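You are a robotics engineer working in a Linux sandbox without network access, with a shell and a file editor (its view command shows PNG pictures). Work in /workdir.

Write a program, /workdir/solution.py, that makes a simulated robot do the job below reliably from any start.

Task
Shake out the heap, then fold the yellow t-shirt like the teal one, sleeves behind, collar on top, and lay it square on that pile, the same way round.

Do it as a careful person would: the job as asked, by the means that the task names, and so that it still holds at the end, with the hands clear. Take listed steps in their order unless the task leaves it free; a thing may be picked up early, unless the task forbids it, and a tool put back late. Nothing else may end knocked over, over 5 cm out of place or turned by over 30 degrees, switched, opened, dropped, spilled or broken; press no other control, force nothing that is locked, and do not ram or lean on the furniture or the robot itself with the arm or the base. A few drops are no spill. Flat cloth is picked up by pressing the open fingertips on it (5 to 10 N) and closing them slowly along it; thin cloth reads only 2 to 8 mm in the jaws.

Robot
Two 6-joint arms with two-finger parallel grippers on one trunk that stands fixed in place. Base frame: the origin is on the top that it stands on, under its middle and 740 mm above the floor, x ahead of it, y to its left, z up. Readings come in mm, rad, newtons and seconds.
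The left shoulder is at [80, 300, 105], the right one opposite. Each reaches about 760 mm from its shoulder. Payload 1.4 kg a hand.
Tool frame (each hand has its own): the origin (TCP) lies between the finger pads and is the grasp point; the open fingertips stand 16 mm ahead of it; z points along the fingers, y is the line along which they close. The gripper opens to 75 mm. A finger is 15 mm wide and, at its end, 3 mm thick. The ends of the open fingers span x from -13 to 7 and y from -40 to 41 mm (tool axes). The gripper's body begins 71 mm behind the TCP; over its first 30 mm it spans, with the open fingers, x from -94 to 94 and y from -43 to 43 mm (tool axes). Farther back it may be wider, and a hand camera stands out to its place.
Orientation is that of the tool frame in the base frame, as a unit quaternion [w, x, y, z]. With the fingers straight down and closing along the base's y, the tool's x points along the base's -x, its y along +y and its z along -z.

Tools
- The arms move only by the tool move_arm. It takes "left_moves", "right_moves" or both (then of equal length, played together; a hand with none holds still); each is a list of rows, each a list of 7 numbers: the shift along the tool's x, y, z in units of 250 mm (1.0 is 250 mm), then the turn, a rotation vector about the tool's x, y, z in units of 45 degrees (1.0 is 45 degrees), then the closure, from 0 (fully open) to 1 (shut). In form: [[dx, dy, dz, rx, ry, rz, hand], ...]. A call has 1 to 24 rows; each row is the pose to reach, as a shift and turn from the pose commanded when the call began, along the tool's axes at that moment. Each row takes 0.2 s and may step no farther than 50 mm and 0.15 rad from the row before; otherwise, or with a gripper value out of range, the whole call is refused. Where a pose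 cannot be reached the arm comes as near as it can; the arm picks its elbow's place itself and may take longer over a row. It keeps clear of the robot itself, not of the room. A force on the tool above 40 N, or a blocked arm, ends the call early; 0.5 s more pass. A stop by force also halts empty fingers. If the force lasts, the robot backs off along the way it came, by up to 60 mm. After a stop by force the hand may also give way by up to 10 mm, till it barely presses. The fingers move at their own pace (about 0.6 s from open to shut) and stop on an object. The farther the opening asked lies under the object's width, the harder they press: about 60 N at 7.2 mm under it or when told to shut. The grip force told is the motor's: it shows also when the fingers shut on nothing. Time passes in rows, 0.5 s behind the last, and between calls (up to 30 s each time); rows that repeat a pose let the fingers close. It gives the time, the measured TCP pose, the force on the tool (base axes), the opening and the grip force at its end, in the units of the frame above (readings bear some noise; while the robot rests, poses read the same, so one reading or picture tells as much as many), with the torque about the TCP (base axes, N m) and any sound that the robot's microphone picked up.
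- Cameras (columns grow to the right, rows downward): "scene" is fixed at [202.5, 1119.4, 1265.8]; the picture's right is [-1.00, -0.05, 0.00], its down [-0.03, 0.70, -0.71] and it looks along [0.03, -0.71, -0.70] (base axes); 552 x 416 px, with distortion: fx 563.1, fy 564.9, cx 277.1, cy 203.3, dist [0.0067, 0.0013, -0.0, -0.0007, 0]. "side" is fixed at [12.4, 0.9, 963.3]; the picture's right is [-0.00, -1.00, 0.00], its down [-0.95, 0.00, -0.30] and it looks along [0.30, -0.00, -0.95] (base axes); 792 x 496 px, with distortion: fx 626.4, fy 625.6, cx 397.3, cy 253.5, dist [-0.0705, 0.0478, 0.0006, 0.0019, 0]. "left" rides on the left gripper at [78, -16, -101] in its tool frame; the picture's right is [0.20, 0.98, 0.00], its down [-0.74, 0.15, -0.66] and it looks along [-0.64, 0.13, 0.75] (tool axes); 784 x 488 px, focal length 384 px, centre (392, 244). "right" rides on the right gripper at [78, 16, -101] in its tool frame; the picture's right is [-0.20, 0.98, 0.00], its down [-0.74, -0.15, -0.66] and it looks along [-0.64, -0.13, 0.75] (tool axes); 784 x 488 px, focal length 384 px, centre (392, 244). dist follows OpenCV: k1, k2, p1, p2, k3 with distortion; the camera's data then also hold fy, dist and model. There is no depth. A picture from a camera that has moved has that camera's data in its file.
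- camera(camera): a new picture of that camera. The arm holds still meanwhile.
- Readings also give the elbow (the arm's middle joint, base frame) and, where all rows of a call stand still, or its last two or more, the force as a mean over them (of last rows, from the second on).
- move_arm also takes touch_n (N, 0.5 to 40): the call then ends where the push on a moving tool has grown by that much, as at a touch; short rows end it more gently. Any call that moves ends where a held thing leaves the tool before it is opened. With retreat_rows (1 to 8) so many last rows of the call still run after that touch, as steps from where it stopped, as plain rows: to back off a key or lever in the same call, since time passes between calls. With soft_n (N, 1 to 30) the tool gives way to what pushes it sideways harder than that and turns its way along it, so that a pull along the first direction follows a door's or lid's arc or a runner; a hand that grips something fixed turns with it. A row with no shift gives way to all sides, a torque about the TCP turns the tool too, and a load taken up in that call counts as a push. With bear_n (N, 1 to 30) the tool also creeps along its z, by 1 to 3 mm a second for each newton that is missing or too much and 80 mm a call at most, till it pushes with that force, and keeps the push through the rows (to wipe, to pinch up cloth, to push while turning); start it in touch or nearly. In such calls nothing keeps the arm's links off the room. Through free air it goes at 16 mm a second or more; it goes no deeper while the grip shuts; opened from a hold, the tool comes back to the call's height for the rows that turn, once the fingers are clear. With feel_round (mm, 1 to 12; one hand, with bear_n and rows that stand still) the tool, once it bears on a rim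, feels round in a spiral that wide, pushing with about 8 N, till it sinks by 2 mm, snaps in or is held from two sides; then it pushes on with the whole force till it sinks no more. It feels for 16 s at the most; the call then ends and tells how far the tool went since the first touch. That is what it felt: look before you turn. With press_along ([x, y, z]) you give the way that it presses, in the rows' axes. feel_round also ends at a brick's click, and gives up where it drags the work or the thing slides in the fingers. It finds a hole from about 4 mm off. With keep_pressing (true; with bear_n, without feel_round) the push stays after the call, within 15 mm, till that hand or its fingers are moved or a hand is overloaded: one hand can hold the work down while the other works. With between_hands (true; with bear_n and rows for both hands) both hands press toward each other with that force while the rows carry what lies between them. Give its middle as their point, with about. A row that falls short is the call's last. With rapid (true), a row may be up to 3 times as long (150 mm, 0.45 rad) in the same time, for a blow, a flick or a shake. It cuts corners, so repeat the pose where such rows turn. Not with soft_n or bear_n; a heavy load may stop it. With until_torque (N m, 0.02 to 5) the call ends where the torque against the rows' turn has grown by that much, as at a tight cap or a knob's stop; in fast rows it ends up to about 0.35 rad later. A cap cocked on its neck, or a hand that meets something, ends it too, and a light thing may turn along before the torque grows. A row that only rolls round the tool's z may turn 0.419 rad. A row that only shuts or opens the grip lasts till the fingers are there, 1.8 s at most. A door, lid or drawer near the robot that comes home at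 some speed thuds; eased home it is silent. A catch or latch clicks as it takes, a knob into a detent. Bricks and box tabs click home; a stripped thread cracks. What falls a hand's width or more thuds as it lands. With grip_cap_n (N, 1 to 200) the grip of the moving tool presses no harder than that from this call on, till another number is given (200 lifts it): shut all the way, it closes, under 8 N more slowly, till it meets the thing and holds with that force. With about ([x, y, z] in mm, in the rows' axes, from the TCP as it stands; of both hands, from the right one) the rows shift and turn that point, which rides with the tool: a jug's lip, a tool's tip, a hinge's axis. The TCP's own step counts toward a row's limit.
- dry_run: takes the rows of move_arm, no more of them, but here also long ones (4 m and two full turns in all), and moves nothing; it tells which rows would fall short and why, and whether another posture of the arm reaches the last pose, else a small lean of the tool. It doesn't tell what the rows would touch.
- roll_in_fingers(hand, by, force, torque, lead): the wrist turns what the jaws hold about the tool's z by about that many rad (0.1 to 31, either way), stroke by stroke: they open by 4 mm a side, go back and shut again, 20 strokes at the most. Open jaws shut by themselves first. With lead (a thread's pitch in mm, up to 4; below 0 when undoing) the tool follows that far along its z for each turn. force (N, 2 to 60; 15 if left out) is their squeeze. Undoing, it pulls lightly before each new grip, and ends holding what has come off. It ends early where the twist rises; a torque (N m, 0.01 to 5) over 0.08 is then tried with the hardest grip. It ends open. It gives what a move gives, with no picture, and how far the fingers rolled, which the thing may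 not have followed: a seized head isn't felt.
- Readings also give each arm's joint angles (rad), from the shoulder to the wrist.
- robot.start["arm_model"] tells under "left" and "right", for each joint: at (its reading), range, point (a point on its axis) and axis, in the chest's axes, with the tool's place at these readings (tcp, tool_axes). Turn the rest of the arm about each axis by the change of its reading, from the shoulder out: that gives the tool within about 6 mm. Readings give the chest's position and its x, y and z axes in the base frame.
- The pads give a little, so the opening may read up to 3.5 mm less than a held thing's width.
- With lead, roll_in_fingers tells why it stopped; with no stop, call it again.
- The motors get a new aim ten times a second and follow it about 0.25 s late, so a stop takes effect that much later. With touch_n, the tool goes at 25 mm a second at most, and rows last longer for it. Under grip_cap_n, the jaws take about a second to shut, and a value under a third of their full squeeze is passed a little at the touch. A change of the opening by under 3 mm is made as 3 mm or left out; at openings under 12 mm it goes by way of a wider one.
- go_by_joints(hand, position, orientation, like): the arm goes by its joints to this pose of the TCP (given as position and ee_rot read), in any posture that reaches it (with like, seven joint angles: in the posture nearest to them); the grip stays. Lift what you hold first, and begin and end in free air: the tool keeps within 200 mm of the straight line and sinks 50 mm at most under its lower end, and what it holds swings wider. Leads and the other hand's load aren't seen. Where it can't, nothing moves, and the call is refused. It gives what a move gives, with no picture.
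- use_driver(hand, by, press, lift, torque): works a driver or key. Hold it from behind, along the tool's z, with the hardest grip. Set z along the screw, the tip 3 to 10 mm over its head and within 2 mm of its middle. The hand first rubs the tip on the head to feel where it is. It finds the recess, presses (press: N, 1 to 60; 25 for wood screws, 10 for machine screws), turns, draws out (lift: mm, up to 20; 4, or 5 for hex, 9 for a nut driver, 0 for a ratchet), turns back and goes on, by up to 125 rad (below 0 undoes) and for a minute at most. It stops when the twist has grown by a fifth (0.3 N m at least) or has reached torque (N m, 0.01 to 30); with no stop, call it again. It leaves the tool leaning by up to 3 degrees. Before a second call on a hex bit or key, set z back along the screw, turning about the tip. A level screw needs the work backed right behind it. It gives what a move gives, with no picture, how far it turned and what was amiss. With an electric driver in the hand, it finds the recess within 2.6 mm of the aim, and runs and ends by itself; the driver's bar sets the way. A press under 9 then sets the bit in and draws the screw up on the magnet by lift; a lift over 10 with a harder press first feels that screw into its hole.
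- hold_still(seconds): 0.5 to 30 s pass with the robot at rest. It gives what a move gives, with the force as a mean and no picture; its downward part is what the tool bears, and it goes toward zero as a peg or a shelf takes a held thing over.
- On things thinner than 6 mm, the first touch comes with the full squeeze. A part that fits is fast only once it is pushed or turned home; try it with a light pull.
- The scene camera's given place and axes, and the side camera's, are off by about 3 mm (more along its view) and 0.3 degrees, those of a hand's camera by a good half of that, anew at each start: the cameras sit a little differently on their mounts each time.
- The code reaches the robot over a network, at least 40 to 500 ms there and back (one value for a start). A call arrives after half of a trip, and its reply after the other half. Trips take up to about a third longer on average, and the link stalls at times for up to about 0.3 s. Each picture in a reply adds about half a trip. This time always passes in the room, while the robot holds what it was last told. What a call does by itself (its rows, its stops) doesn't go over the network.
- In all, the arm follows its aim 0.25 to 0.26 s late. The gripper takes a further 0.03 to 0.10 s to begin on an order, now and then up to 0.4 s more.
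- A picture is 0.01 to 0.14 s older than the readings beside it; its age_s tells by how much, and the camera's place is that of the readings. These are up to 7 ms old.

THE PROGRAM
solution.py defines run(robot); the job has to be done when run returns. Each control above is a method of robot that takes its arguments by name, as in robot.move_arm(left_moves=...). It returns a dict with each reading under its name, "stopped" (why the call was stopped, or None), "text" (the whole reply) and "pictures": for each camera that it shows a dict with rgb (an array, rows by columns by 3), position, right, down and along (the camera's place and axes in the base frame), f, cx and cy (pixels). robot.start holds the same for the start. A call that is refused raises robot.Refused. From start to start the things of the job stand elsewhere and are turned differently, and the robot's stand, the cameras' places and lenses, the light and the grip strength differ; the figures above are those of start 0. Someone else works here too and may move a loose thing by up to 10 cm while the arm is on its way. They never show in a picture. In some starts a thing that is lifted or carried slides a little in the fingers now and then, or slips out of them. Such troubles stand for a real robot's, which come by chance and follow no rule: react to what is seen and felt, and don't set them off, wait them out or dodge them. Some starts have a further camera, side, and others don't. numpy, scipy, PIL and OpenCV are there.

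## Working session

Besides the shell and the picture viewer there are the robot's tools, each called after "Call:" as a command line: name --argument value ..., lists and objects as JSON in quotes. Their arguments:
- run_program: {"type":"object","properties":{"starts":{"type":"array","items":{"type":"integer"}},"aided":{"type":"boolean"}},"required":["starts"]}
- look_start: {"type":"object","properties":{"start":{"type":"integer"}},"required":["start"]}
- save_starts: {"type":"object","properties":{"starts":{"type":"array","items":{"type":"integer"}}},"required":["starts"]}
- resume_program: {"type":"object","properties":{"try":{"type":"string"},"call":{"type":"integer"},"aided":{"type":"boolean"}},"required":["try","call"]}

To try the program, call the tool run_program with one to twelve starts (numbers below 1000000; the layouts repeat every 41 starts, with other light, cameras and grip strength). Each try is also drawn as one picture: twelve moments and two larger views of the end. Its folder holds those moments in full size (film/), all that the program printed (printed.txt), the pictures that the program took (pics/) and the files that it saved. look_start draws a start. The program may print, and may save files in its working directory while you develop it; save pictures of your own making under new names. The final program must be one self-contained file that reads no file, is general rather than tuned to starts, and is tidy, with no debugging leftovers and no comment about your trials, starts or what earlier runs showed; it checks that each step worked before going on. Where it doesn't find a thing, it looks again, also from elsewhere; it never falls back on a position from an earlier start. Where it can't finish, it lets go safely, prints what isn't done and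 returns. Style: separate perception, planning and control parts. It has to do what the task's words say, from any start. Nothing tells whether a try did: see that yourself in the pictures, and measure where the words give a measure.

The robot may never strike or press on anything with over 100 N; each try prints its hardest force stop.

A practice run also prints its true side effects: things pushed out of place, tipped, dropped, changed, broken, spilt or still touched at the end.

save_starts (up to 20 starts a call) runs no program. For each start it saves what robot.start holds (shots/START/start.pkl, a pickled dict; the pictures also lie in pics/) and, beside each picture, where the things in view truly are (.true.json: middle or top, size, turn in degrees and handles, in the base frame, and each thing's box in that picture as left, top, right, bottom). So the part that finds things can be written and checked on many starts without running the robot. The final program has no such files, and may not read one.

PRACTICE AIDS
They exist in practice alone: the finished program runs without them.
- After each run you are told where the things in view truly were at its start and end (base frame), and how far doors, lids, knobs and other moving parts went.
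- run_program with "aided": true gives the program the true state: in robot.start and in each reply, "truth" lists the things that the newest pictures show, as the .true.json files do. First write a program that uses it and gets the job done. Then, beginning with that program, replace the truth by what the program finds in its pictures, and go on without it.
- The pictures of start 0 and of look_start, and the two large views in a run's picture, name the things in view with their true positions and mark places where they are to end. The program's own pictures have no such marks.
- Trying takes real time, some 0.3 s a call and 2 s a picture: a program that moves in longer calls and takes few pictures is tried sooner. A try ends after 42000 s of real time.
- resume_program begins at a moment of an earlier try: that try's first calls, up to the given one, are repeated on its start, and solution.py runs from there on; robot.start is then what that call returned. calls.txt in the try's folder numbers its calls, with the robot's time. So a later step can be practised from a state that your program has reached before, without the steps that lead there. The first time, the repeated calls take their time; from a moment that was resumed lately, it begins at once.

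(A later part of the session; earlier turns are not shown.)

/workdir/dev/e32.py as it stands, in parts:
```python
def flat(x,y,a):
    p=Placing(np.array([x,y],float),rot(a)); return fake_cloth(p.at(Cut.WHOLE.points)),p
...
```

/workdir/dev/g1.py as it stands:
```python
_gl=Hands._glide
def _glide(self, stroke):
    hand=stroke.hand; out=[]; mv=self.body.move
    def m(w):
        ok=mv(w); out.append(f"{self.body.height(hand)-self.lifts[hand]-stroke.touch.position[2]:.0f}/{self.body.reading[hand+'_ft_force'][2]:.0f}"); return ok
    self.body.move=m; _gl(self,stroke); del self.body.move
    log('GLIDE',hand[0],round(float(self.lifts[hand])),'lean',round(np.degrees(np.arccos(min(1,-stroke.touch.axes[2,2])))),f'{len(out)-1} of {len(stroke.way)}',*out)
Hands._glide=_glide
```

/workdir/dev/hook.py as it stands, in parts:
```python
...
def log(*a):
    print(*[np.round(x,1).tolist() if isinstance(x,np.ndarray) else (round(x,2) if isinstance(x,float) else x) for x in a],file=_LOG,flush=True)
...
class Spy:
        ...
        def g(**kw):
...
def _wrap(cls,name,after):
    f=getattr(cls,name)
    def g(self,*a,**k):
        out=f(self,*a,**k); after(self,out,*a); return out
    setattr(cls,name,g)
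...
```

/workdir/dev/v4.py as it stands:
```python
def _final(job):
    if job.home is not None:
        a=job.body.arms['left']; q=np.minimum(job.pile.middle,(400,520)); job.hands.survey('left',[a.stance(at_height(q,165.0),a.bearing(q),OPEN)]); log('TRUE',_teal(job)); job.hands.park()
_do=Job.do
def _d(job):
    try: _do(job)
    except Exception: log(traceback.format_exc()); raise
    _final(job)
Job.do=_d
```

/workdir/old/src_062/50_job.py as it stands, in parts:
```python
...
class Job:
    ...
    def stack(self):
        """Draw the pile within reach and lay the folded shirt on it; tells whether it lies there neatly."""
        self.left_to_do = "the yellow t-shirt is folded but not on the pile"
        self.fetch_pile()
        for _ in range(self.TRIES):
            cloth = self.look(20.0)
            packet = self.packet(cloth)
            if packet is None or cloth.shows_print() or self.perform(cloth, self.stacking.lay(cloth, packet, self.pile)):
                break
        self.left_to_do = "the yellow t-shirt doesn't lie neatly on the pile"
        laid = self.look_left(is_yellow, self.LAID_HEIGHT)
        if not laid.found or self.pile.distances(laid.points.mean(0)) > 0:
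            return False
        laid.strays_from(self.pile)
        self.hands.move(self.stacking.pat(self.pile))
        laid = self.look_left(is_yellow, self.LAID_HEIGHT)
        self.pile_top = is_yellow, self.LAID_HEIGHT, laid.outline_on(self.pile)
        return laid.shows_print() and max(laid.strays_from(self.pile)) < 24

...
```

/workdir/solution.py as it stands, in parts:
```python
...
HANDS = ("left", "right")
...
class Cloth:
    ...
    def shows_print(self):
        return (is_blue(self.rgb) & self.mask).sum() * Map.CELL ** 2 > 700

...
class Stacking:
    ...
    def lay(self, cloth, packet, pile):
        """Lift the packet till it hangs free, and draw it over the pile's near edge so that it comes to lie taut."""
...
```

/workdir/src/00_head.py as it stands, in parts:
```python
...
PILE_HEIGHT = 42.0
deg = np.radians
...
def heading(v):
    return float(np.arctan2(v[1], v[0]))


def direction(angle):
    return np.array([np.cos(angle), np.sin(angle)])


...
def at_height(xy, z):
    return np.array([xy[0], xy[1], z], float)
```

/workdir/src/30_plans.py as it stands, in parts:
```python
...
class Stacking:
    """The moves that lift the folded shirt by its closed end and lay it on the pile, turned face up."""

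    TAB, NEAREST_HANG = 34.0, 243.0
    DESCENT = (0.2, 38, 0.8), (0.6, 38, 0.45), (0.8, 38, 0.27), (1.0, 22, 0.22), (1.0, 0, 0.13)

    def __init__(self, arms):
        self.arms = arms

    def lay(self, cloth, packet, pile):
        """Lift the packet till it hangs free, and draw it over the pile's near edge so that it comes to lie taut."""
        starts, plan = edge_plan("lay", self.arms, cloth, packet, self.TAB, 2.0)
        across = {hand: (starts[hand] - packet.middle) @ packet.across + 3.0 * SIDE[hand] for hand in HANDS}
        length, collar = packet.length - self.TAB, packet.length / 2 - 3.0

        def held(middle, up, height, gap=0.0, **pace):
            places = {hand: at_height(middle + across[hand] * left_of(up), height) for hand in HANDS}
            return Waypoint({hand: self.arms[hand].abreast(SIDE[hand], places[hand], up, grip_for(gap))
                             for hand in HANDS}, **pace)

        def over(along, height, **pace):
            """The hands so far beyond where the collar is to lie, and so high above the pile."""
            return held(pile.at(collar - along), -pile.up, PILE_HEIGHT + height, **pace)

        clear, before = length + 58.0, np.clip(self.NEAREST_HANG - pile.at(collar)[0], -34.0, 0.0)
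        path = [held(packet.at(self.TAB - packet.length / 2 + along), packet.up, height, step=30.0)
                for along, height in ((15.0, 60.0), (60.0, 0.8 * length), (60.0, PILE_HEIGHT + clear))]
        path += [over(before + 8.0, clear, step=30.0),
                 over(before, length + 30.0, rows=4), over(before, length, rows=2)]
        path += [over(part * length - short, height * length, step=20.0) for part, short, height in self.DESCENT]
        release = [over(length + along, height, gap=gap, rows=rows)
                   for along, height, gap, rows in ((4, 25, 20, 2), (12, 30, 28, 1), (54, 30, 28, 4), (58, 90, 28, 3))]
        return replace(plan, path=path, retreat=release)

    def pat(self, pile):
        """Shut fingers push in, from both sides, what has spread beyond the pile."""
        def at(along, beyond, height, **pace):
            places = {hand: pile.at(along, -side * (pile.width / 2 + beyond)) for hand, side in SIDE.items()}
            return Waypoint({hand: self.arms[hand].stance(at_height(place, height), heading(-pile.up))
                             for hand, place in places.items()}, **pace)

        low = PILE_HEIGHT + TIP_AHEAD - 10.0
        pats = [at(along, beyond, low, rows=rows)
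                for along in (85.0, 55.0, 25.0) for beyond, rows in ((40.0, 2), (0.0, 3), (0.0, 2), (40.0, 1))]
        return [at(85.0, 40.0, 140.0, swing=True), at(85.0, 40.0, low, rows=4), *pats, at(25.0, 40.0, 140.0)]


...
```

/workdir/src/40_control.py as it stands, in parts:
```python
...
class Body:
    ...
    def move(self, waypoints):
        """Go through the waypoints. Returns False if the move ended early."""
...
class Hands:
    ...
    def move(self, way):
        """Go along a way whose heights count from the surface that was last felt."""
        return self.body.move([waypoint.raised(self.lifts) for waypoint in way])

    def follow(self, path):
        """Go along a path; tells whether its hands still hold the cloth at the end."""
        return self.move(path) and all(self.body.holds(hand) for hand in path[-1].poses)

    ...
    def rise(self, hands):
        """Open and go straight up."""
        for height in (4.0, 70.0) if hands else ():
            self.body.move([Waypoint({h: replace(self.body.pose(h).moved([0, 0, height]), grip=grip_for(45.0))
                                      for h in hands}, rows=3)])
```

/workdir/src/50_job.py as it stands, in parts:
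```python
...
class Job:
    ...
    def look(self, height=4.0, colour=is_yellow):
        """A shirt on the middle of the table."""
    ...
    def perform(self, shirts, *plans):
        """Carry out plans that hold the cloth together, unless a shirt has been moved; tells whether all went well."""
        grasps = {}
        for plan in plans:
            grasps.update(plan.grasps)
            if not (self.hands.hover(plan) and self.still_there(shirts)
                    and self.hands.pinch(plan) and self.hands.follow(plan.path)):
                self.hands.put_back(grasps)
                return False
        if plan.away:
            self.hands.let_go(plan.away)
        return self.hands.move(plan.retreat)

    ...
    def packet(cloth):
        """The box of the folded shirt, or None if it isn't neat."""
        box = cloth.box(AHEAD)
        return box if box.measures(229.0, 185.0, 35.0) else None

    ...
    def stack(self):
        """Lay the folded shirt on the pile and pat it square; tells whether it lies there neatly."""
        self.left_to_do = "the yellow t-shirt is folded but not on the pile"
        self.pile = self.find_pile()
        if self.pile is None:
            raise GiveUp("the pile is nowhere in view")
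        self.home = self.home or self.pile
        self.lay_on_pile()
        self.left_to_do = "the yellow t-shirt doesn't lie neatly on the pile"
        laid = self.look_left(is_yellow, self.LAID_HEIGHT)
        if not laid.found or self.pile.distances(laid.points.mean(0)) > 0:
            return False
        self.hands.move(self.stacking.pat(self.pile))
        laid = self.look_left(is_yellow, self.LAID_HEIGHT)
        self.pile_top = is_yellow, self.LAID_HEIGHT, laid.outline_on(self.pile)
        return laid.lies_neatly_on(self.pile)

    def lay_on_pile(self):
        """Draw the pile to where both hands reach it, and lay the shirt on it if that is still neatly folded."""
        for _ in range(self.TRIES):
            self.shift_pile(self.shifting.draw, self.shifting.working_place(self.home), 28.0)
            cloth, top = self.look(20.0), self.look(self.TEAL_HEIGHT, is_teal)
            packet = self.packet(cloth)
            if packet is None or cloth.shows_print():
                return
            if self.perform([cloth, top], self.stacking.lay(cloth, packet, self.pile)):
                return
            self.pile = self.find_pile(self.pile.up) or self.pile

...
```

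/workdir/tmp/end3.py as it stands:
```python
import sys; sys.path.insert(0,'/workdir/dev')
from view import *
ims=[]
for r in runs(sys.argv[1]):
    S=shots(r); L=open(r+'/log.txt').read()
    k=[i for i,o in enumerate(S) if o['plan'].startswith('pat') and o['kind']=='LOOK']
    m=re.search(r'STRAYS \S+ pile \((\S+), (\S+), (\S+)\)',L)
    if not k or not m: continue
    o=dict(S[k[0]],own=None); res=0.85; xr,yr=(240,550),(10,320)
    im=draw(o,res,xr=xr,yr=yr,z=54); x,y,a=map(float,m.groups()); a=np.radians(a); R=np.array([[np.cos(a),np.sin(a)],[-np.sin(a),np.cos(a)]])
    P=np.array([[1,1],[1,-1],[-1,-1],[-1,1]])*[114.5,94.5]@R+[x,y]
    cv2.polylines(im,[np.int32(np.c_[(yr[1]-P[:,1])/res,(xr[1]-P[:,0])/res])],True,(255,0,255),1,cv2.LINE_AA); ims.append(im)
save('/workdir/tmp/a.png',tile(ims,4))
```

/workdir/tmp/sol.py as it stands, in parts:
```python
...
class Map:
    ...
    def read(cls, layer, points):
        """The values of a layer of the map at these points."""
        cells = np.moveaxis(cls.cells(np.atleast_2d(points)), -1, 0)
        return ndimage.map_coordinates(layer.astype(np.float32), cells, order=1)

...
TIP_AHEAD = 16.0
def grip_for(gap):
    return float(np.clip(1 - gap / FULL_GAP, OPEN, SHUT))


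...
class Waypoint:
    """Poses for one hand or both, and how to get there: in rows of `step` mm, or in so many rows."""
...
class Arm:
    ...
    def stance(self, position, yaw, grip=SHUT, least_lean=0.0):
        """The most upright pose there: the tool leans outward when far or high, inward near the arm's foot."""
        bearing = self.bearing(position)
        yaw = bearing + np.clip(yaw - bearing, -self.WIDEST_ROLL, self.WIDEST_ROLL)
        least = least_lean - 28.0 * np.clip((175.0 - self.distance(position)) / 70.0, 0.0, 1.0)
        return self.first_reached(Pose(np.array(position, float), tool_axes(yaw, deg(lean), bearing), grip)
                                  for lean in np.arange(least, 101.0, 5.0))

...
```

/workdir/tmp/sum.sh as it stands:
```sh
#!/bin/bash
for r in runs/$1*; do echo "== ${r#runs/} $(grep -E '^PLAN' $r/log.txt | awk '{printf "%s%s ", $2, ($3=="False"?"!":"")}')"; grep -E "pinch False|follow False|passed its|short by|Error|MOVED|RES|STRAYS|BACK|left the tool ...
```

Call:
run_program --starts '[165,166,167,169,170,171,174,176,177,179,182,184]' --aided true

```text
start 165: the program ran to its end; ended at 561 s after 261 calls; force stops 0; side effects: none; picture: runs/066_start165/film.png
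truly, at the start (base frame, mm): yellow t-shirt middle [333.0, -221.0, 32.0], its own corners (two of the hem, then the upper outer ends) [[254.0, -225.0, 1.0], [326.0, -216.0, 1.0], [382.0, -319.0, 1.0], [278.0, -144.0, 1.0]], the middle of its top edge [417.0, -243.0, 5.0], 20% lying open; folded teal t-shirt middle [330.0, 400.0, 31.0], turned 66.0 degrees; folded red t-shirt middle [332.0, 391.0, 10.0], turned 64.0 degrees
truly, at the end (base frame, mm): yellow t-shirt middle [347.0, 388.0, 55.0], its own corners (two of the hem, then the upper outer ends) [[242.0, 380.0, 46.0], [284.0, 468.0, 44.0], [317.0, 381.0, 76.0], [300.0, 404.0, 66.0]], the middle of its top edge [239.0, 433.0, 43.0], 28% lying open; folded teal t-shirt middle [341.0, 390.0, 31.0], turned 72.0 degrees; folded red t-shirt middle [340.0, 384.0, 10.0], turned 70.0 degrees
The yellow t-shirt lies folded on the pile.

start 166: the program ran to its end; ended at 723 s after 321 calls; force stops 0; side effects: none; picture: runs/066_start166/film.png
truly, at the start (base frame, mm): yellow t-shirt middle [327.0, -139.0, 32.0], its own corners (two of the hem, then the upper outer ends) [[406.0, -135.0, 1.0], [334.0, -144.0, 1.0], [278.0, -41.0, 1.0], [382.0, -216.0, 1.0]], the middle of its top edge [243.0, -117.0, 5.0], 21% lying open; folded teal t-shirt middle [244.0, 514.0, 31.0], turned 95.0 degrees; folded red t-shirt middle [243.0, 508.0, 10.0], turned 92.0 degrees
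truly, at the end (base frame, mm): yellow t-shirt middle [262.0, 517.0, 54.0], its own corners (two of the hem, then the upper outer ends) [[191.0, 439.0, 45.0], [160.0, 569.0, 46.0], [223.0, 550.0, 51.0], [244.0, 505.0, 46.0]], the middle of its top edge [143.0, 496.0, 43.0], 29% lying open; folded teal t-shirt middle [250.0, 512.0, 31.0], turned 100.0 degrees; folded red t-shirt middle [252.0, 498.0, 10.0], turned 98.0 degrees
The yellow t-shirt lies folded on the pile.

start 167: the program ran to its end; ended at 624 s after 276 calls; force stops 0; side effects: none; picture: runs/066_start167/film.png
truly, at the start (base frame, mm): yellow t-shirt middle [333.0, -221.0, 32.0], its own corners (two of the hem, then the upper outer ends) [[254.0, -225.0, 1.0], [326.0, -216.0, 1.0], [382.0, -319.0, 1.0], [278.0, -144.0, 1.0]], the middle of its top edge [417.0, -243.0, 5.0], 20% lying open; folded teal t-shirt middle [259.0, 434.0, 31.0], turned 96.0 degrees; folded red t-shirt middle [259.0, 427.0, 10.0], turned 94.0 degrees
truly, at the end (base frame, mm): yellow t-shirt middle [281.0, 429.0, 57.0], its own corners (two of the hem, then the upper outer ends) [[192.0, 370.0, 43.0], [175.0, 473.0, 46.0], [226.0, 453.0, 70.0], [229.0, 383.0, 70.0]], the middle of its top edge [173.0, 403.0, 43.0], 26% lying open; folded teal t-shirt middle [272.0, 431.0, 31.0], turned 100.0 degrees; folded red t-shirt middle [273.0, 416.0, 10.0], turned 97.0 degrees
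The yellow t-shirt lies folded on the pile.

start 169: the program ran to its end; ended at 544 s after 286 calls; force stops 0; side effects: none; picture: runs/066_start169/film.png
truly, at the start (base frame, mm): yellow t-shirt middle [333.0, -121.0, 32.0], its own corners (two of the hem, then the upper outer ends) [[254.0, -125.0, 1.0], [326.0, -116.0, 1.0], [382.0, -219.0, 1.0], [278.0, -44.0, 1.0]], the middle of its top edge [417.0, -143.0, 5.0], 20% lying open; folded red t-shirt middle [217.0, 500.0, 10.0], turned 90.0 degrees; folded teal t-shirt middle [216.0, 504.0, 31.0], turned 93.0 degrees
truly, at the end (base frame, mm): yellow t-shirt middle [236.0, 509.0, 56.0], its own corners (two of the hem, then the upper outer ends) [[162.0, 411.0, 47.0], [144.0, 559.0, 47.0], [230.0, 504.0, 68.0], [184.0, 516.0, 62.0]], the middle of its top edge [124.0, 491.0, 43.0], 28% lying open; folded teal t-shirt middle [224.0, 507.0, 31.0], turned 98.0 degrees; folded red t-shirt middle [219.0, 494.0, 10.0], turned 94.0 degrees; linen press plug middle [-172.0, 600.0, 220.0], turned -90.0 degrees; iron plug middle [-172.0, 600.0, 340.0], turned -90.0 degrees; iron cord middle [-226.0, 650.0, 176.0]; linen press cord middle [-246.0, 508.0, 134.0]
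The yellow t-shirt lies folded on the pile.

start 170: the program ran to its end; ended at 576 s after 284 calls; force stops 0; side effects: none; picture: runs/066_start170/film.png
truly, at the start (base frame, mm): yellow t-shirt middle [327.0, -239.0, 32.0], its own corners (two of the hem, then the upper outer ends) [[406.0, -235.0, 1.0], [334.0, -244.0, 1.0], [278.0, -141.0, 1.0], [382.0, -316.0, 1.0]], the middle of its top edge [243.0, -217.0, 5.0], 21% lying open; folded teal t-shirt middle [324.0, 461.0, 31.0], turned 88.0 degrees; folded red t-shirt middle [326.0, 460.0, 10.0], turned 86.0 degrees
truly, at the end (base frame, mm): yellow t-shirt middle [340.0, 460.0, 54.0], its own corners (two of the hem, then the upper outer ends) [[249.0, 403.0, 46.0], [243.0, 526.0, 47.0], [289.0, 495.0, 58.0], [310.0, 484.0, 51.0]], the middle of its top edge [226.0, 442.0, 43.0], 28% lying open; folded teal t-shirt middle [334.0, 462.0, 31.0], turned 94.0 degrees; folded red t-shirt middle [330.0, 450.0, 10.0], turned 91.0 degrees
The yellow t-shirt lies folded on the pile.

start 171: the program ran to its end; ended at 506 s after 243 calls; force stops 0; side effects: none; picture: runs/066_start171/film.png
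truly, at the start (base frame, mm): yellow t-shirt middle [333.0, -221.0, 32.0], its own corners (two of the hem, then the upper outer ends) [[254.0, -225.0, 1.0], [326.0, -216.0, 1.0], [382.0, -319.0, 1.0], [278.0, -144.0, 1.0]], the middle of its top edge [417.0, -243.0, 5.0], 20% lying open; folded teal t-shirt middle [287.0, 424.0, 31.0], turned 112.0 degrees; folded red t-shirt middle [290.0, 421.0, 10.0], turned 109.0 degrees
truly, at the end (base frame, mm): yellow t-shirt middle [288.0, 430.0, 55.0], its own corners (two of the hem, then the upper outer ends) [[237.0, 330.0, 46.0], [166.0, 459.0, 50.0], [276.0, 413.0, 66.0], [251.0, 407.0, 66.0]], the middle of its top edge [193.0, 366.0, 43.0], 28% lying open; folded teal t-shirt middle [286.0, 427.0, 31.0], turned 120.0 degrees; folded red t-shirt middle [292.0, 423.0, 10.0], turned 117.0 degrees; linen press plug middle [-172.0, 500.0, 220.0], turned -90.0 degrees; iron plug middle [-172.0, 500.0, 340.0], turned -90.0 degrees; iron cord middle [-226.0, 550.0, 176.0]
The yellow t-shirt lies folded on the pile.

start 174: the program ran to its end; ended at 528 s after 252 calls; force stops 0; side effects: none; picture: runs/066_start174/film.png
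truly, at the start (base frame, mm): yellow t-shirt middle [333.0, -221.0, 32.0], its own corners (two of the hem, then the upper outer ends) [[254.0, -225.0, 1.0], [326.0, -216.0, 1.0], [382.0, -319.0, 1.0], [278.0, -144.0, 1.0]], the middle of its top edge [417.0, -243.0, 5.0], 20% lying open; folded teal t-shirt middle [326.0, 460.0, 31.0], turned 117.0 degrees; folded red t-shirt middle [329.0, 461.0, 10.0], turned 114.0 degrees
truly, at the end (base frame, mm): yellow t-shirt middle [351.0, 462.0, 54.0], its own corners (two of the hem, then the upper outer ends) [[306.0, 361.0, 48.0], [265.0, 499.0, 56.0], [335.0, 461.0, 62.0], [324.0, 452.0, 51.0]], the middle of its top edge [253.0, 384.0, 43.0], 30% lying open; folded teal t-shirt middle [339.0, 454.0, 31.0], turned 120.0 degrees; folded red t-shirt middle [349.0, 452.0, 10.0], turned 118.0 degrees
The yellow t-shirt lies folded on the pile.

start 176: the program ran to its end; ended at 544 s after 233 calls; force stops 0; side effects: none; picture: runs/066_start176/film.png
truly, at the start (base frame, mm): yellow t-shirt middle [327.0, -239.0, 32.0], its own corners (two of the hem, then the upper outer ends) [[406.0, -235.0, 1.0], [334.0, -244.0, 1.0], [278.0, -141.0, 1.0], [382.0, -316.0, 1.0]], the middle of its top edge [243.0, -217.0, 5.0], 21% lying open; folded teal t-shirt middle [285.0, 349.0, 31.0], turned 109.0 degrees; folded red t-shirt middle [287.0, 343.0, 10.0], turned 106.0 degrees
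truly, at the end (base frame, mm): yellow t-shirt middle [302.0, 353.0, 55.0], its own corners (two of the hem, then the upper outer ends) [[255.0, 275.0, 47.0], [213.0, 358.0, 47.0], [276.0, 353.0, 69.0], [240.0, 328.0, 52.0]], the middle of its top edge [189.0, 301.0, 43.0], 29% lying open; folded teal t-shirt middle [292.0, 346.0, 31.0], turned 113.0 degrees; folded red t-shirt middle [297.0, 336.0, 10.0], turned 109.0 degrees
The yellow t-shirt lies folded on the pile.

start 177: the program ran to its end; ended at 605 s after 299 calls; force stops 0; side effects: none; picture: runs/066_start177/film.png
truly, at the start (base frame, mm): yellow t-shirt middle [327.0, -239.0, 32.0], its own corners (two of the hem, then the upper outer ends) [[406.0, -235.0, 1.0], [334.0, -244.0, 1.0], [278.0, -141.0, 1.0], [382.0, -316.0, 1.0]], the middle of its top edge [243.0, -217.0, 5.0], 21% lying open; folded teal t-shirt middle [322.0, 374.0, 31.0], turned 121.0 degrees; folded red t-shirt middle [326.0, 376.0, 10.0], turned 119.0 degrees
truly, at the end (base frame, mm): yellow t-shirt middle [347.0, 384.0, 56.0], its own corners (two of the hem, then the upper outer ends) [[289.0, 284.0, 45.0], [253.0, 408.0, 49.0], [310.0, 360.0, 75.0], [291.0, 372.0, 65.0]], the middle of its top edge [238.0, 346.0, 43.0], 28% lying open; folded teal t-shirt middle [332.0, 383.0, 31.0], turned 108.0 degrees; folded red t-shirt middle [345.0, 363.0, 10.0], turned 105.0 degrees
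The yellow t-shirt lies folded on the pile.

start 179: the program ran to its end; ended at 551 s after 270 calls; force stops 0; side effects: none; picture: runs/066_start179/film.png
truly, at the start (base frame, mm): yellow t-shirt middle [327.0, -239.0, 32.0], its own corners (two of the hem, then the upper outer ends) [[406.0, -235.0, 1.0], [334.0, -244.0, 1.0], [278.0, -141.0, 1.0], [382.0, -316.0, 1.0]], the middle of its top edge [243.0, -217.0, 5.0], 21% lying open; folded teal t-shirt middle [267.0, 451.0, 31.0], turned 102.0 degrees; folded red t-shirt middle [267.0, 442.0, 10.0], turned 99.0 degrees
truly, at the end (base frame, mm): yellow t-shirt middle [287.0, 451.0, 56.0], its own corners (two of the hem, then the upper outer ends) [[229.0, 353.0, 47.0], [190.0, 488.0, 46.0], [238.0, 433.0, 58.0], [238.0, 434.0, 48.0]], the middle of its top edge [174.0, 402.0, 43.0], 29% lying open; folded teal t-shirt middle [275.0, 455.0, 31.0], turned 106.0 degrees; folded red t-shirt middle [281.0, 441.0, 10.0], turned 104.0 degrees
The yellow t-shirt lies folded on the pile.

start 182: the program ran to its end; ended at 721 s after 344 calls; force stops 0; side effects: none; picture: runs/066_start182/film.png
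truly, at the start (base frame, mm): yellow t-shirt middle [333.0, -121.0, 32.0], its own corners (two of the hem, then the upper outer ends) [[254.0, -125.0, 1.0], [326.0, -116.0, 1.0], [382.0, -219.0, 1.0], [278.0, -44.0, 1.0]], the middle of its top edge [417.0, -143.0, 5.0], 20% lying open; folded red t-shirt middle [222.0, 562.0, 10.0], turned 77.0 degrees; folded teal t-shirt middle [220.0, 561.0, 31.0], turned 79.0 degrees
truly, at the end (base frame, mm): yellow t-shirt middle [235.0, 568.0, 54.0], its own corners (two of the hem, then the upper outer ends) [[140.0, 530.0, 49.0], [139.0, 632.0, 46.0], [211.0, 571.0, 58.0], [189.0, 514.0, 52.0]], the middle of its top edge [120.0, 561.0, 43.0], 28% lying open; folded teal t-shirt middle [224.0, 570.0, 31.0], turned 86.0 degrees; folded red t-shirt middle [222.0, 566.0, 10.0], turned 84.0 degrees
The yellow t-shirt lies folded on the pile.

start 184: the program ran to its end; ended at 648 s after 301 calls; force stops 0; side effects: none; picture: runs/066_start184/film.png
truly, at the start (base frame, mm): yellow t-shirt middle [333.0, -121.0, 32.0], its own corners (two of the hem, then the upper outer ends) [[254.0, -125.0, 1.0], [326.0, -116.0, 1.0], [382.0, -219.0, 1.0], [278.0, -44.0, 1.0]], the middle of its top edge [417.0, -143.0, 5.0], 20% lying open; folded red t-shirt middle [247.0, 498.0, 10.0], turned 67.0 degrees; folded teal t-shirt middle [245.0, 505.0, 31.0], turned 70.0 degrees
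truly, at the end (base frame, mm): yellow t-shirt middle [277.0, 511.0, 54.0], its own corners (two of the hem, then the upper outer ends) [[171.0, 487.0, 46.0], [197.0, 611.0, 43.0], [273.0, 485.0, 57.0], [261.0, 530.0, 49.0]], the middle of its top edge [159.0, 531.0, 43.0], 29% lying open; folded teal t-shirt middle [265.0, 511.0, 31.0], turned 74.0 degrees; folded red t-shirt middle [265.0, 502.0, 10.0], turned 72.0 degrees
The yellow t-shirt lies folded on the pile.
```

```bash
cd /workdir && cat src/*.py > tmp/sol.py && bash tmp/sum.sh 066 170 8 | sed 's/BACK \(True\|False\).*/BACK \1/' | tr '\n' ' ' | sed 's/== /\n/g' | cut -c1-330; echo; for d in runs/066_start*; do echo -n "${d#runs/0}: "; grep -E "cam side|cam left|PLAN|RES" $d/log.txt | sed -n '/PLAN half/,$p' | sed 's/.*top=\([0-9.]*\).*/\1/; s/PLAN \([a-z]*\).*/\1/' | uniq | tr '\n' ' ' | cut -c1-200; echo; done; python3 tmp/laytrue.py "066*" | cut -c1-12 | tr '\n' ' '; python3 tmp/end3.py "066*"
```

```text
066_start165 drag ends drag ends ends hem corner sleeve corner sleeve half fetch lay pat  STRAYS 13.64 pile (396, 155, 3) edges [12.0, -1.0, 5.0, 7.0] RES True BACK True 
066_start166 drag ends ends hem corner sleeve corner sleeve half fetch lay pat press  STRAYS 10.41 pile (396, 161, -1) edges [-0.0, 7.0, -5.0, 4.0] RES True STRAYS 10.48 pile (396, 161, -1) edges [3.0, 7.0, -4.0, 4.0] RES2 True BACK True 
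066_start167 drag ends ends hem corner sleeve corner sleeve half fetch lay pat  STRAYS 9.89 pile (392, 161, 1) edges [-1.0, -0.0, 6.0, 10.0] RES True BACK True 
066_start169 drag ends ends hem corner sleeve corner sleeve half fetch lay pat  STRAYS 10.5 pile (397, 155, -2) edges [-0.0, 4.0, -2.0, 4.0] RES True BACK True 
066_start170 drag ends ends hem corner sleeve corner sleeve half fetch lay pat press  STRAYS 10.8 pile (397, 162, 0) edges [6.0, -0.0, 7.0, 5.0] RES True STRAYS 12.55 pile (397, 162, 0) edges [7.0, 1.0, 6.0, 4.0] RES2 True BACK True 
066_start171 drag ends ends hem corner sleeve corner sleeve half fetch lay pat  STRAYS 9.07 pile (390, 168, 1) edges [7.0, -1.0, 9.0, 1.0] RES True BACK True 
066_start174 drag ends ends hem corner sleeve corner sleeve half fetch lay pat press  STRAYS 11.67 pile (395, 169, -1) edges [4.0, 5.0, -1.0, 6.0] RES True STRAYS 13.19 pile (395, 169, -1) edges [7.0, 6.0, -3.0, 5.0] RES2 True BACK True 
066_start176 drag ends ends hem corner sleeve corner sleeve half fetch lay pat press  STRAYS 9.23 pile (384, 166, 6) edges [7.0, 2.0, -1.0, 6.0] RES True STRAYS 12.77 pile (384, 166, 6) edges [10.0, 3.0, -0.0, 6.0] RES2 True BACK True 
066_start177 drag ends ends hem corner sleeve corner sleeve half fetch lay pat  STRAYS 14.43 pile (397, 166, 6) edges [-2.0, 8.0, -1.0, 9.0] RES True BACK True 
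066_start179 drag ends ends hem corner sleeve corner sleeve half fetch lay pat  STRAYS 19.47 pile (390, 168, 0) edges [8.0, 6.0, 2.0, 4.0] RES True BACK True 
066_start182 drag ends hem ends hem ends ends hem corner sleeve corner sleeve half fetch lay pat press  STRAYS 11.28 pile (397, 162, 2) edges [-1.0, 2.0, 2.0, 2.0] RES True STRAYS 8.12 pile (397, 162, 2) edges [1.0, 4.0, 1.0, 2.0] RES2 True BACK True 
066_start184 drag ends ends hem corner sleeve corner sleeve half fetch lay pat press  STRAYS 7.3 pile (398, 157, 2) edges [1.0, -1.0, 2.0, -2.0] RES True STRAYS 7.61 pile (398, 157, 2) edges [4.0, 1.0, 2.0, -3.0] RES2 True BACK True 

66_start165: half 36.0 39.0 fetch 39.0 lay 39.0 80.0 pat 80.0 RES True 80.0 

66_start166: half 44.0 41.0 fetch 41.0 40.0 lay 40.0 76.0 pat 76.0 RES True press 74.0 RES2 True 76.0 

66_start167: half 41.0 43.0 fetch 43.0 39.0 lay 39.0 81.0 pat 81.0 RES True 83.0 82.0 

66_start169: half 50.0 43.0 fetch 43.0 45.0 lay 45.0 81.0 pat 81.0 RES True 82.0 

66_start170: half 47.0 40.0 fetch 40.0 lay 40.0 78.0 pat 78.0 RES True press 74.0 RES2 True 74.0 

66_start171: half 47.0 41.0 fetch 41.0 42.0 lay 42.0 80.0 pat 81.0 RES True 81.0 80.0 

66_start174: half 47.0 42.0 fetch 42.0 44.0 lay 44.0 77.0 pat 77.0 RES True press 73.0 RES2 True 73.0 72.0 

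66_start176: half 51.0 45.0 fetch 45.0 44.0 lay 44.0 83.0 pat 83.0 RES True press 77.0 RES2 True 77.0 

66_start177: half 52.0 42.0 fetch 42.0 44.0 lay 44.0 85.0 pat 86.0 RES True 86.0 85.0 

66_start179: half 53.0 41.0 fetch 41.0 44.0 lay 44.0 79.0 pat 78.0 RES True 80.0 79.0 

66_start182: half 39.0 41.0 fetch 41.0 38.0 lay 38.0 76.0 pat 76.0 RES True press 71.0 RES2 True 76.0 77.0 76.0 

66_start184: half 51.0 44.0 fetch 44.0 43.0 lay 43.0 78.0 pat 78.0 RES True press 71.0 RES2 True 75.0 74.0 

165 rot   0  166 rot   1  167 rot  -1  169 rot   2  170 rot   4  171 rot   1  174 rot   4  176 rot   8  177 rot   4  179 rot   4  182 rot   4  184 rot   3  
```

View /workdir/tmp/a.png

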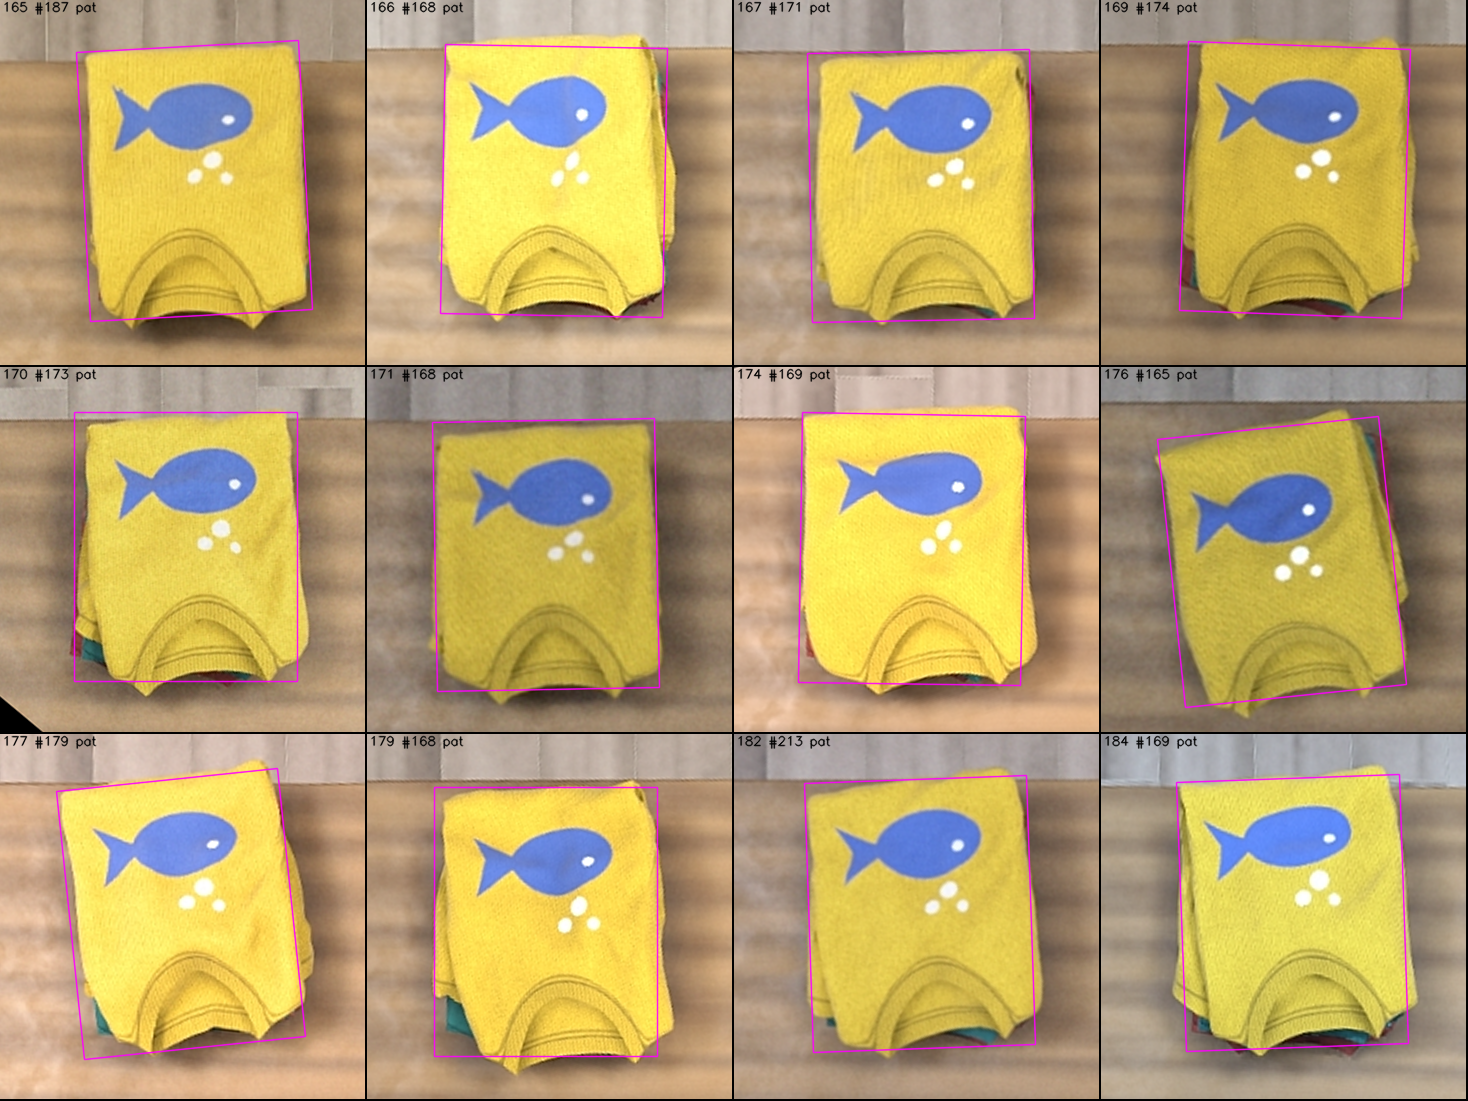

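```bash
cd /workdir && python3 - <<'E'
import glob,re,numpy as np
R=[]
for d in sorted(glob.glob('runs/06[56]_start*')):
    L=open(d+'/log.txt').read().split('\n')
    b=[l for l in L if l.startswith('BACK')]
    if not b: continue
    m=re.findall(r'mid \[([-\d.]+), ([-\d.]+)\] up ([-\d]+)',b[-1]); p,h=[np.array([float(x) for x in k]) for k in m]
    T=[eval(l[5:]) for l in L if l.startswith('TRUE') and 'teal' in l]
    t0=[t for t in T[0] if t[0]=='teal'][0]; t1=[t for t in T[-1] if t[0]=='teal'][0]
    f=lambda q:np.array([q[0],q[1],(q[2]+360)%360-180]); g=lambda t:np.array([*t[1],t[2]])
    r=np.r_[f(h)-g(t0),f(p)-g(t1),f(p)-f(h),g(t1)-g(t0)]; R.append(r)
    n=sum(l.startswith('STROKE push') for l in L)
    print(d[-3:],g(t0),'home err',r[:3],'final err',r[3:6],'seen-home',r[6:9],'true',r[9:],n)
R=np.array(R); print(np.round(R.mean(0),1)); print(np.round(R.std(0),1))
E
```

```text
153 [324. 399. -17.] home err [-1. -3.  0.] final err [-1.  0.  1.] seen-home [  3. -16.   5.] true [  3. -19.   4.] 5
154 [351. 460.  -1.] home err [3. 0. 0.] final err [-1.  0.  1.] seen-home [0. 0. 7.] true [4. 0. 6.] 5
155 [277. 357.   6.] home err [0. 2. 1.] final err [-5.  6.  5.] seen-home [-1. -3.  9.] true [ 4. -7.  5.] 4
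156 [205. 565.   3.] home err [-3.  3.  1.] final err [-5.  3.  2.] seen-home [  9. -16.   4.] true [ 11. -16.   3.] 6
157 [230. 536. -17.] home err [6. 5. 0.] final err [5. 4. 4.] seen-home [17. 10.  8.] true [18. 11.  4.] 6
158 [215. 517. -13.] home err [-2.  0.  1.] final err [-3.  2.  1.] seen-home [ 1. -8.  4.] true [  2. -10.   4.] 7
159 [297. 417.  22.] home err [-5. -3.  1.] final err [-8. -3.  1.] seen-home [8. 0. 4.] true [11.  0.  4.] 4
160 [203. 531.  14.] home err [-2. -5.  1.] final err [-5. -3.  2.] seen-home [13.  4.  4.] true [16.  2.  3.] 6
161 [344. 441.  19.] home err [0. 0. 1.] final err [-3.  4. -1.] seen-home [5. 5. 3.] true [8. 1. 5.] 4
162 [287. 433.  10.] home err [-2.  0.  0.] final err [-4.  1.  0.] seen-home [11.  2.  6.] true [13.  1.  6.] 4
163 [229. 481.  -8.] home err [2. 2. 1.] final err [0. 0. 2.] seen-home [7. 5. 3.] true [9. 7. 2.] 7
164 [245. 495.   4.] home err [ 0. -2.  0.] final err [-2.  0.  1.] seen-home [7. 6. 6.] true [9. 4. 5.] 6
165 [330. 400. -24.] home err [ 2. -3.  1.] final err [ 1. -1.  1.] seen-home [10. -8.  6.] true [ 11. -10.   6.] 4
166 [244. 514.   5.] home err [ 0. -5.  1.] final err [-3. -3.  1.] seen-home [3. 0. 5.] true [ 6. -2.  5.] 9
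167 [259. 434.   6.] home err [-3. -4.  1.] final err [-6. -2.  1.] seen-home [10. -1.  4.] true [13. -3.  4.] 6
169 [216. 504.   3.] home err [1. 3. 0.] final err [-1.  6.  1.] seen-home [6. 6. 6.] true [8. 3. 5.] 5
170 [324. 461.  -2.] home err [-2.  3.  1.] final err [-3.  4.  1.] seen-home [9. 2. 6.] true [10.  1.  6.] 5
171 [287. 424.  22.] home err [-2.  0.  1.] final err [-5.  2.  2.] seen-home [-4.  5.  9.] true [-1.  3.  8.] 4
174 [326. 460.  27.] home err [-1. -2.  1.] final err [-3.  0.  0.] seen-home [11. -4.  2.] true [13. -6.  3.] 4
176 [285. 349.  19.] home err [ 0. -1.  1.] final err [-2. -1.  0.] seen-home [ 5. -3.  3.] true [ 7. -3.  4.] 3
177 [322. 374.  31.] home err [-2. -3.  1.] final err [-2. -2.  0.] seen-home [ 10.  10. -14.] true [ 10.   9. -13.] 8
179 [267. 451.  12.] home err [0. 1. 1.] final err [-1.  0.  2.] seen-home [7. 3. 5.] true [8. 4. 4.] 6
182 [220. 561. -11.] home err [-1.  1.  1.] final err [-3.  4.  1.] seen-home [ 2. 12.  7.] true [4. 9. 7.] 7
184 [245. 505. -20.] home err [5. 0. 1.] final err [3. 2. 1.] seen-home [18.  8.  4.] true [20.  6.  4.] 7
[-0.3 -0.5  0.8 -2.4  1.   1.2  7.   0.8  4.4  9.  -0.6  3.9]
[2.5 2.6 0.4 2.8 2.7 1.2 5.2 7.2 4.3 5.  7.5 3.8]
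```

```bash
cd /workdir && cp -r src old/src_066 && python3 - <<'E'
def sub(f,a,b):
    s=open(f).read(); assert s.count(a)==1,(f,a,s.count(a)); open(f,'w').write(s.replace(a,b))
P='src/30_plans.py'
sub(P,'''    TAB, NEAREST_HANG = 34.0, 243.0
''','''    TAB, NEAREST_HANG, LANDING_TURN = 34.0, 243.0, deg(2.5)
''')
sub(P,'''        length, collar = packet.length - self.TAB, packet.length / 2 - 3.0
''','''        length, collar = packet.length - self.TAB, packet.length / 2 - 3.0
        aim = replace(pile, up=direction(heading(pile.up) - self.LANDING_TURN))
''')
sub(P,"held(pile.at(collar - along), -pile.up","held(aim.at(collar - along), -aim.up")
sub(P,"self.NEAREST_HANG - pile.at(collar)[0]","self.NEAREST_HANG - aim.at(collar)[0]")
sub(P,'''    def pat(self, pile):
''','''    def press(self, pile):
        """Open fingertips press the top down, place by place, so that the folds lie flat."""
        def at(along, across, height, **pace):
            place = at_height(pile.at(along, across), PILE_HEIGHT + TIP_AHEAD + height)
            return Waypoint({"left": self.arms["left"].stance(place, heading(-pile.up), grip_for(60.0))}, **pace)

        presses = [at(along, across, height, rows=2) for along, across, height in
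                   product((50.0, 20.0, -10.0, -40.0, -70.0), (-20.0, 20.0), (56.0, 4.0, 4.0, 56.0))]
        return [at(50.0, 0.0, 100.0, swing=True), *presses, at(-70.0, 0.0, 100.0)]

    def pat(self, pile):
''')
J='src/50_job.py'
sub(J,'''"""Lay the folded shirt on the pile and pat it square; tells whether it lies there neatly."""''','''"""Lay the folded shirt on the pile, press it flat and pat it square; tells whether it lies there neatly."""''')
sub(J,'''        self.hands.move(self.stacking.pat(self.pile))
''','''        if self.hands.move(self.stacking.press(self.pile)):
            self.hands.move(self.stacking.pat(self.pile))
''')
E
grep -n "press" dev/hook.py | head -3; cat > dev/p2.py <<'E'
_wrap(Stacking,'press',lambda s,o,p: log('PLAN press'))
E
dev/mk.sh dev/v4.py dev/g1.py dev/p2.py && EXEC="Job.spread=lambda s:None; Job.fold=lambda s:True; Box.distances=lambda s,p:-1+0*np.asarray(p)[...,0]; Job.find_pile=lambda s,*a: Box(np.array([397.,160]),-AHEAD,229,189); Cloth.lies_neatly_on=lambda s,p:True" timeout 500 python3 dev/fake.py 19 058_start123 124 | sed -n '/PLAN lay/,/RES/p' | cut -c1-140 | head -50; awk 'length>120{print FILENAME": "FNR": "length}' src/*.py
```

```text
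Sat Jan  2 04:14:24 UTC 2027
PLAN lay True {'left': ([198.0, 27.0], -102, 28), 'right': ([202.0, -127.0], 102, 28)}
#35 t=60.4 cam side open=0.2 top=111.0 own=[[399, -82, 6], [392, -14, 4], [323, -29, 11], [327, -42, 15]] neck=[403, -38, 3]
#36 t=62.7 real 0 move_arm n=8 | l [194, -3, 19] gap 47.0/0 F [-1, 1, 0] | r [201, -96, 22] gap 47.0/0 F [0, -1, 1]  
feel True {'l': -15.1, 'r': -12.4}
#37 t=65.0 real 0 move_arm n=8 | l [219, -1, 31] gap 4/50 F [-1, 1, 0] | r [226, -98, 37] gap 4/50 F [0, -1, 1]  
pinch True [4, 4]
#38 t=70.5 real 0 move_arm n=24 | l [257, 241, 254] gap 4/50 F [-1, 1, 0] | r [248, 119, 255] gap 4/50 F [0, -1, 1]  
#39 t=74.6 real 0 move_arm n=17 | l [479, 236, 70] gap 4/50 F [-1, 1, 0] | r [472, 100, 80] gap 4/50 F [0, -1, 1]  
follow True [4, 4]
#40 t=77.3 real 0 move_arm n=10 | l [535, 234, 138] gap 28.0/0 F [-1, 1, 0] | r [521, 95, 152] gap 28.0/0 F [0, -1, 1]  
#41 t=81.6 real 0 move_arm n=18 | l [535, 234, 138] gap 28.0/0 F [-1, 1, 0] | r [348, -522, 220] gap 28.0/0 F [0, -1, 1]  
#42 t=85.9 real 0 move_arm n=18 | l [209, -137, 216] gap 28.0/0 F [-1, 1, 0] | r [160, -550, 246] gap 28.0/0 F [0, -1, 1]  
#43 t=85.9 cam side open=0.2 top=111.0 own=[[399, -82, 6], [392, -14, 4], [323, -29, 11], [327, -42, 15]] neck=[403, -38, 3]
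#44 t=90.6 real 0 move_arm n=20 | l [275, 518, 240] gap 28.0/0 F [-1, 1, 0] | r [160, -550, 246] gap 28.0/0 F [0, -1, 1]  
#45 t=92.1 real 0 move_arm n=4 | l [160, 556, 245] gap 28.0/0 F [-1, 1, 0] | r [160, -550, 246] gap 28.0/0 F [0, -1, 1]  
#46 t=92.1 cam side open=0.2 top=111.0 own=[[399, -82, 6], [392, -14, 4], [323, -29, 11], [327, -42, 15]] neck=[403, -38, 3]
LOOK
TRUE [('red', [218.0, 528.0], 19), ('teal', [216.0, 532.0], 22)]
PLAN press
#47 t=97.6 real 0 move_arm n=24 | l [349, 129, 48] gap 60.0/0 F [-1, 1, 0]  
#48 t=103.1 real 0 move_arm n=24 | l [408, 174, 48] gap 60.0/0 F [-1, 1, 0]  
#49 t=108.6 real 0 move_arm n=24 | l [438, 133, 48] gap 60.0/0 F [-1, 1, 0]  
#50 t=113.7 real 0 move_arm n=22 | l [468, 155, 148] gap 60.0/0 F [-1, 1, 0]  
PLAN pat
#51 t=119.2 real 0 move_arm n=24 | l [312, 296, 35] gap 4/50 F [-1, 1, 0] | r [311, 52, 37] gap 4/50 F [0, -1, 1]  
#52 t=124.7 real 0 move_arm n=24 | l [372, 296, 35] gap 4/50 F [-1, 1, 0] | r [372, 49, 37] gap 4/50 F [0, -1, 1]  
#53 t=126.0 real 0 move_arm n=3 | l [371, 296, 127] gap 4/50 F [-1, 1, 0] | r [372, 49, 133] gap 4/50 F [0, -1, 1]  
#54 t=131.5 real 0 move_arm n=24 | l [390, 152, 157] gap 4/50 F [-1, 1, 0] | r [160, -550, 246] gap 4/50 F [0, -1, 1]  
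#55 t=133.8 real 0 move_arm n=8 | l [209, -137, 216] gap 4/50 F [-1, 1, 0] | r [160, -550, 246] gap 4/50 F [0, -1, 1]  
#56 t=133.8 cam side open=0.2 top=111.0 own=[[399, -82, 6], [392, -14, 4], [323, -29, 11], [327, -42, 15]] neck=[403, -38, 3]
#57 t=138.5 real 0 move_arm n=20 | l [275, 518, 240] gap 4/50 F [-1, 1, 0] | r [160, -550, 246] gap 4/50 F [0, -1, 1]  
#58 t=140.0 real 0 move_arm n=4 | l [160, 556, 245] gap 4/50 F [-1, 1, 0] | r [160, -550, 246] gap 4/50 F [0, -1, 1]  
#59 t=140.0 cam side open=0.2 top=111.0 own=[[399, -82, 6], [392, -14, 4], [323, -29, 11], [327, -42, 15]] neck=[403, -38, 3]
LOOK
TRUE [('red', [218.0, 528.0], 19), ('teal', [216.0, 532.0], 22)]
RES True
```

```bash
cd /workdir && python3 - <<'E'
def sub(f,a,b):
    s=open(f).read(); assert s.count(a)==1,(f,a,s.count(a)); open(f,'w').write(s.replace(a,b))
C='src/40_control.py'
sub(C,'''    def follow(self, path):
''','''    def move_or_rise(self, way):
        """Go along a way that leaves the hands clear; if it ends early, they open and rise instead."""
        done = self.move(way)
        if not done:
            self.rise([hand for hand in HANDS if any(hand in waypoint.poses for waypoint in way)])
        return done

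    def follow(self, path):
''')
J='src/50_job.py'
sub(J,'''        if self.hands.move(self.stacking.press(self.pile)):
            self.hands.move(self.stacking.pat(self.pile))
''','''        self.hands.move_or_rise(self.stacking.press(self.pile))
        self.hands.move_or_rise(self.stacking.pat(self.pile))
''')
sub(J,"return self.hands.move(plan.retreat)","return self.hands.move_or_rise(plan.retreat)")
sub(J,'''            cloth, top = self.look(20.0), self.look(self.TEAL_HEIGHT, is_teal)
            packet = self.packet(cloth)
            if packet is None or cloth.shows_print():
                return
            if self.perform([cloth, top], self.stacking.lay(cloth, packet, self.pile)):
''','''            cloth = self.look(20.0)
            packet = self.packet(cloth)
            if packet is None or cloth.shows_print():
                return
            if self.perform([cloth, self.look(self.TEAL_HEIGHT, is_teal)], self.stacking.lay(cloth, packet, self.pile)):
''')
E
awk 'length>120{print FILENAME": "FNR": "length}' src/*.py; cat src/*.py > solution.py; python3 -m py_compile solution.py && EXEC="Job.spread=lambda s:None; Job.fold=lambda s:True; Box.distances=lambda s,p:-1+0*np.asarray(p)[...,0]; Job.find_pile=lambda s,*a: Box(np.array([397.,160]),-AHEAD,229,189); Cloth.lies_neatly_on=lambda s,p:True" timeout 500 python3 dev/fake.py 19 058_start123 124; grep -n "truth\|open(\|log(\|import os" solution.py; wc -l solution.py; cp -r src old/src_067; ls runs | sed 's/.*start//' | sed 's/_.*//' | sort -n | uniq | tr '\n' ' ' | cut -c1-900; ls shots | sort -n | tail -22 | tr '\n' ' '
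```

```text
The yellow t-shirt lies folded on the pile.

116:    log = np.log(cv2.GaussianBlur(rgb.astype(np.float32), (0, 0), 0.8) + 4.0)
138:    log = np.log(rgb[..., :2].astype(np.float32).sum(-1) + 4.0)
486:        brightness = np.log(picture["rgb"].astype(np.float32).sum(-1) + 10.0)
1749 solution.py
0 1 2 3 4 5 7 8 9 13 14 15 17 18 19 20 21 22 23 24 25 26 28 31 33 35 36 38 43 100 101 102 103 104 105 106 107 108 109 110 111 112 113 114 115 116 117 118 119 120 121 122 123 124 125 126 127 128 129 130 131 132 133 134 135 136 137 138 139 140 141 142 143 144 145 146 147 148 149 150 151 152 153 154 155 156 157 158 159 160 161 162 163 164 165 166 167 168 169 170 171 172 173 174 175 176 177 178 179 180 181 182 184 186 187 188 189 197 1002 2003 2009 3004 4005 5006 6007 7008 8009 9010 77777 
38 39 40 41 42 43 82 123 1000 1001 1002 1003 5004 5005 31337 77777 77778 123456 424242 654321 999998 999999 
```

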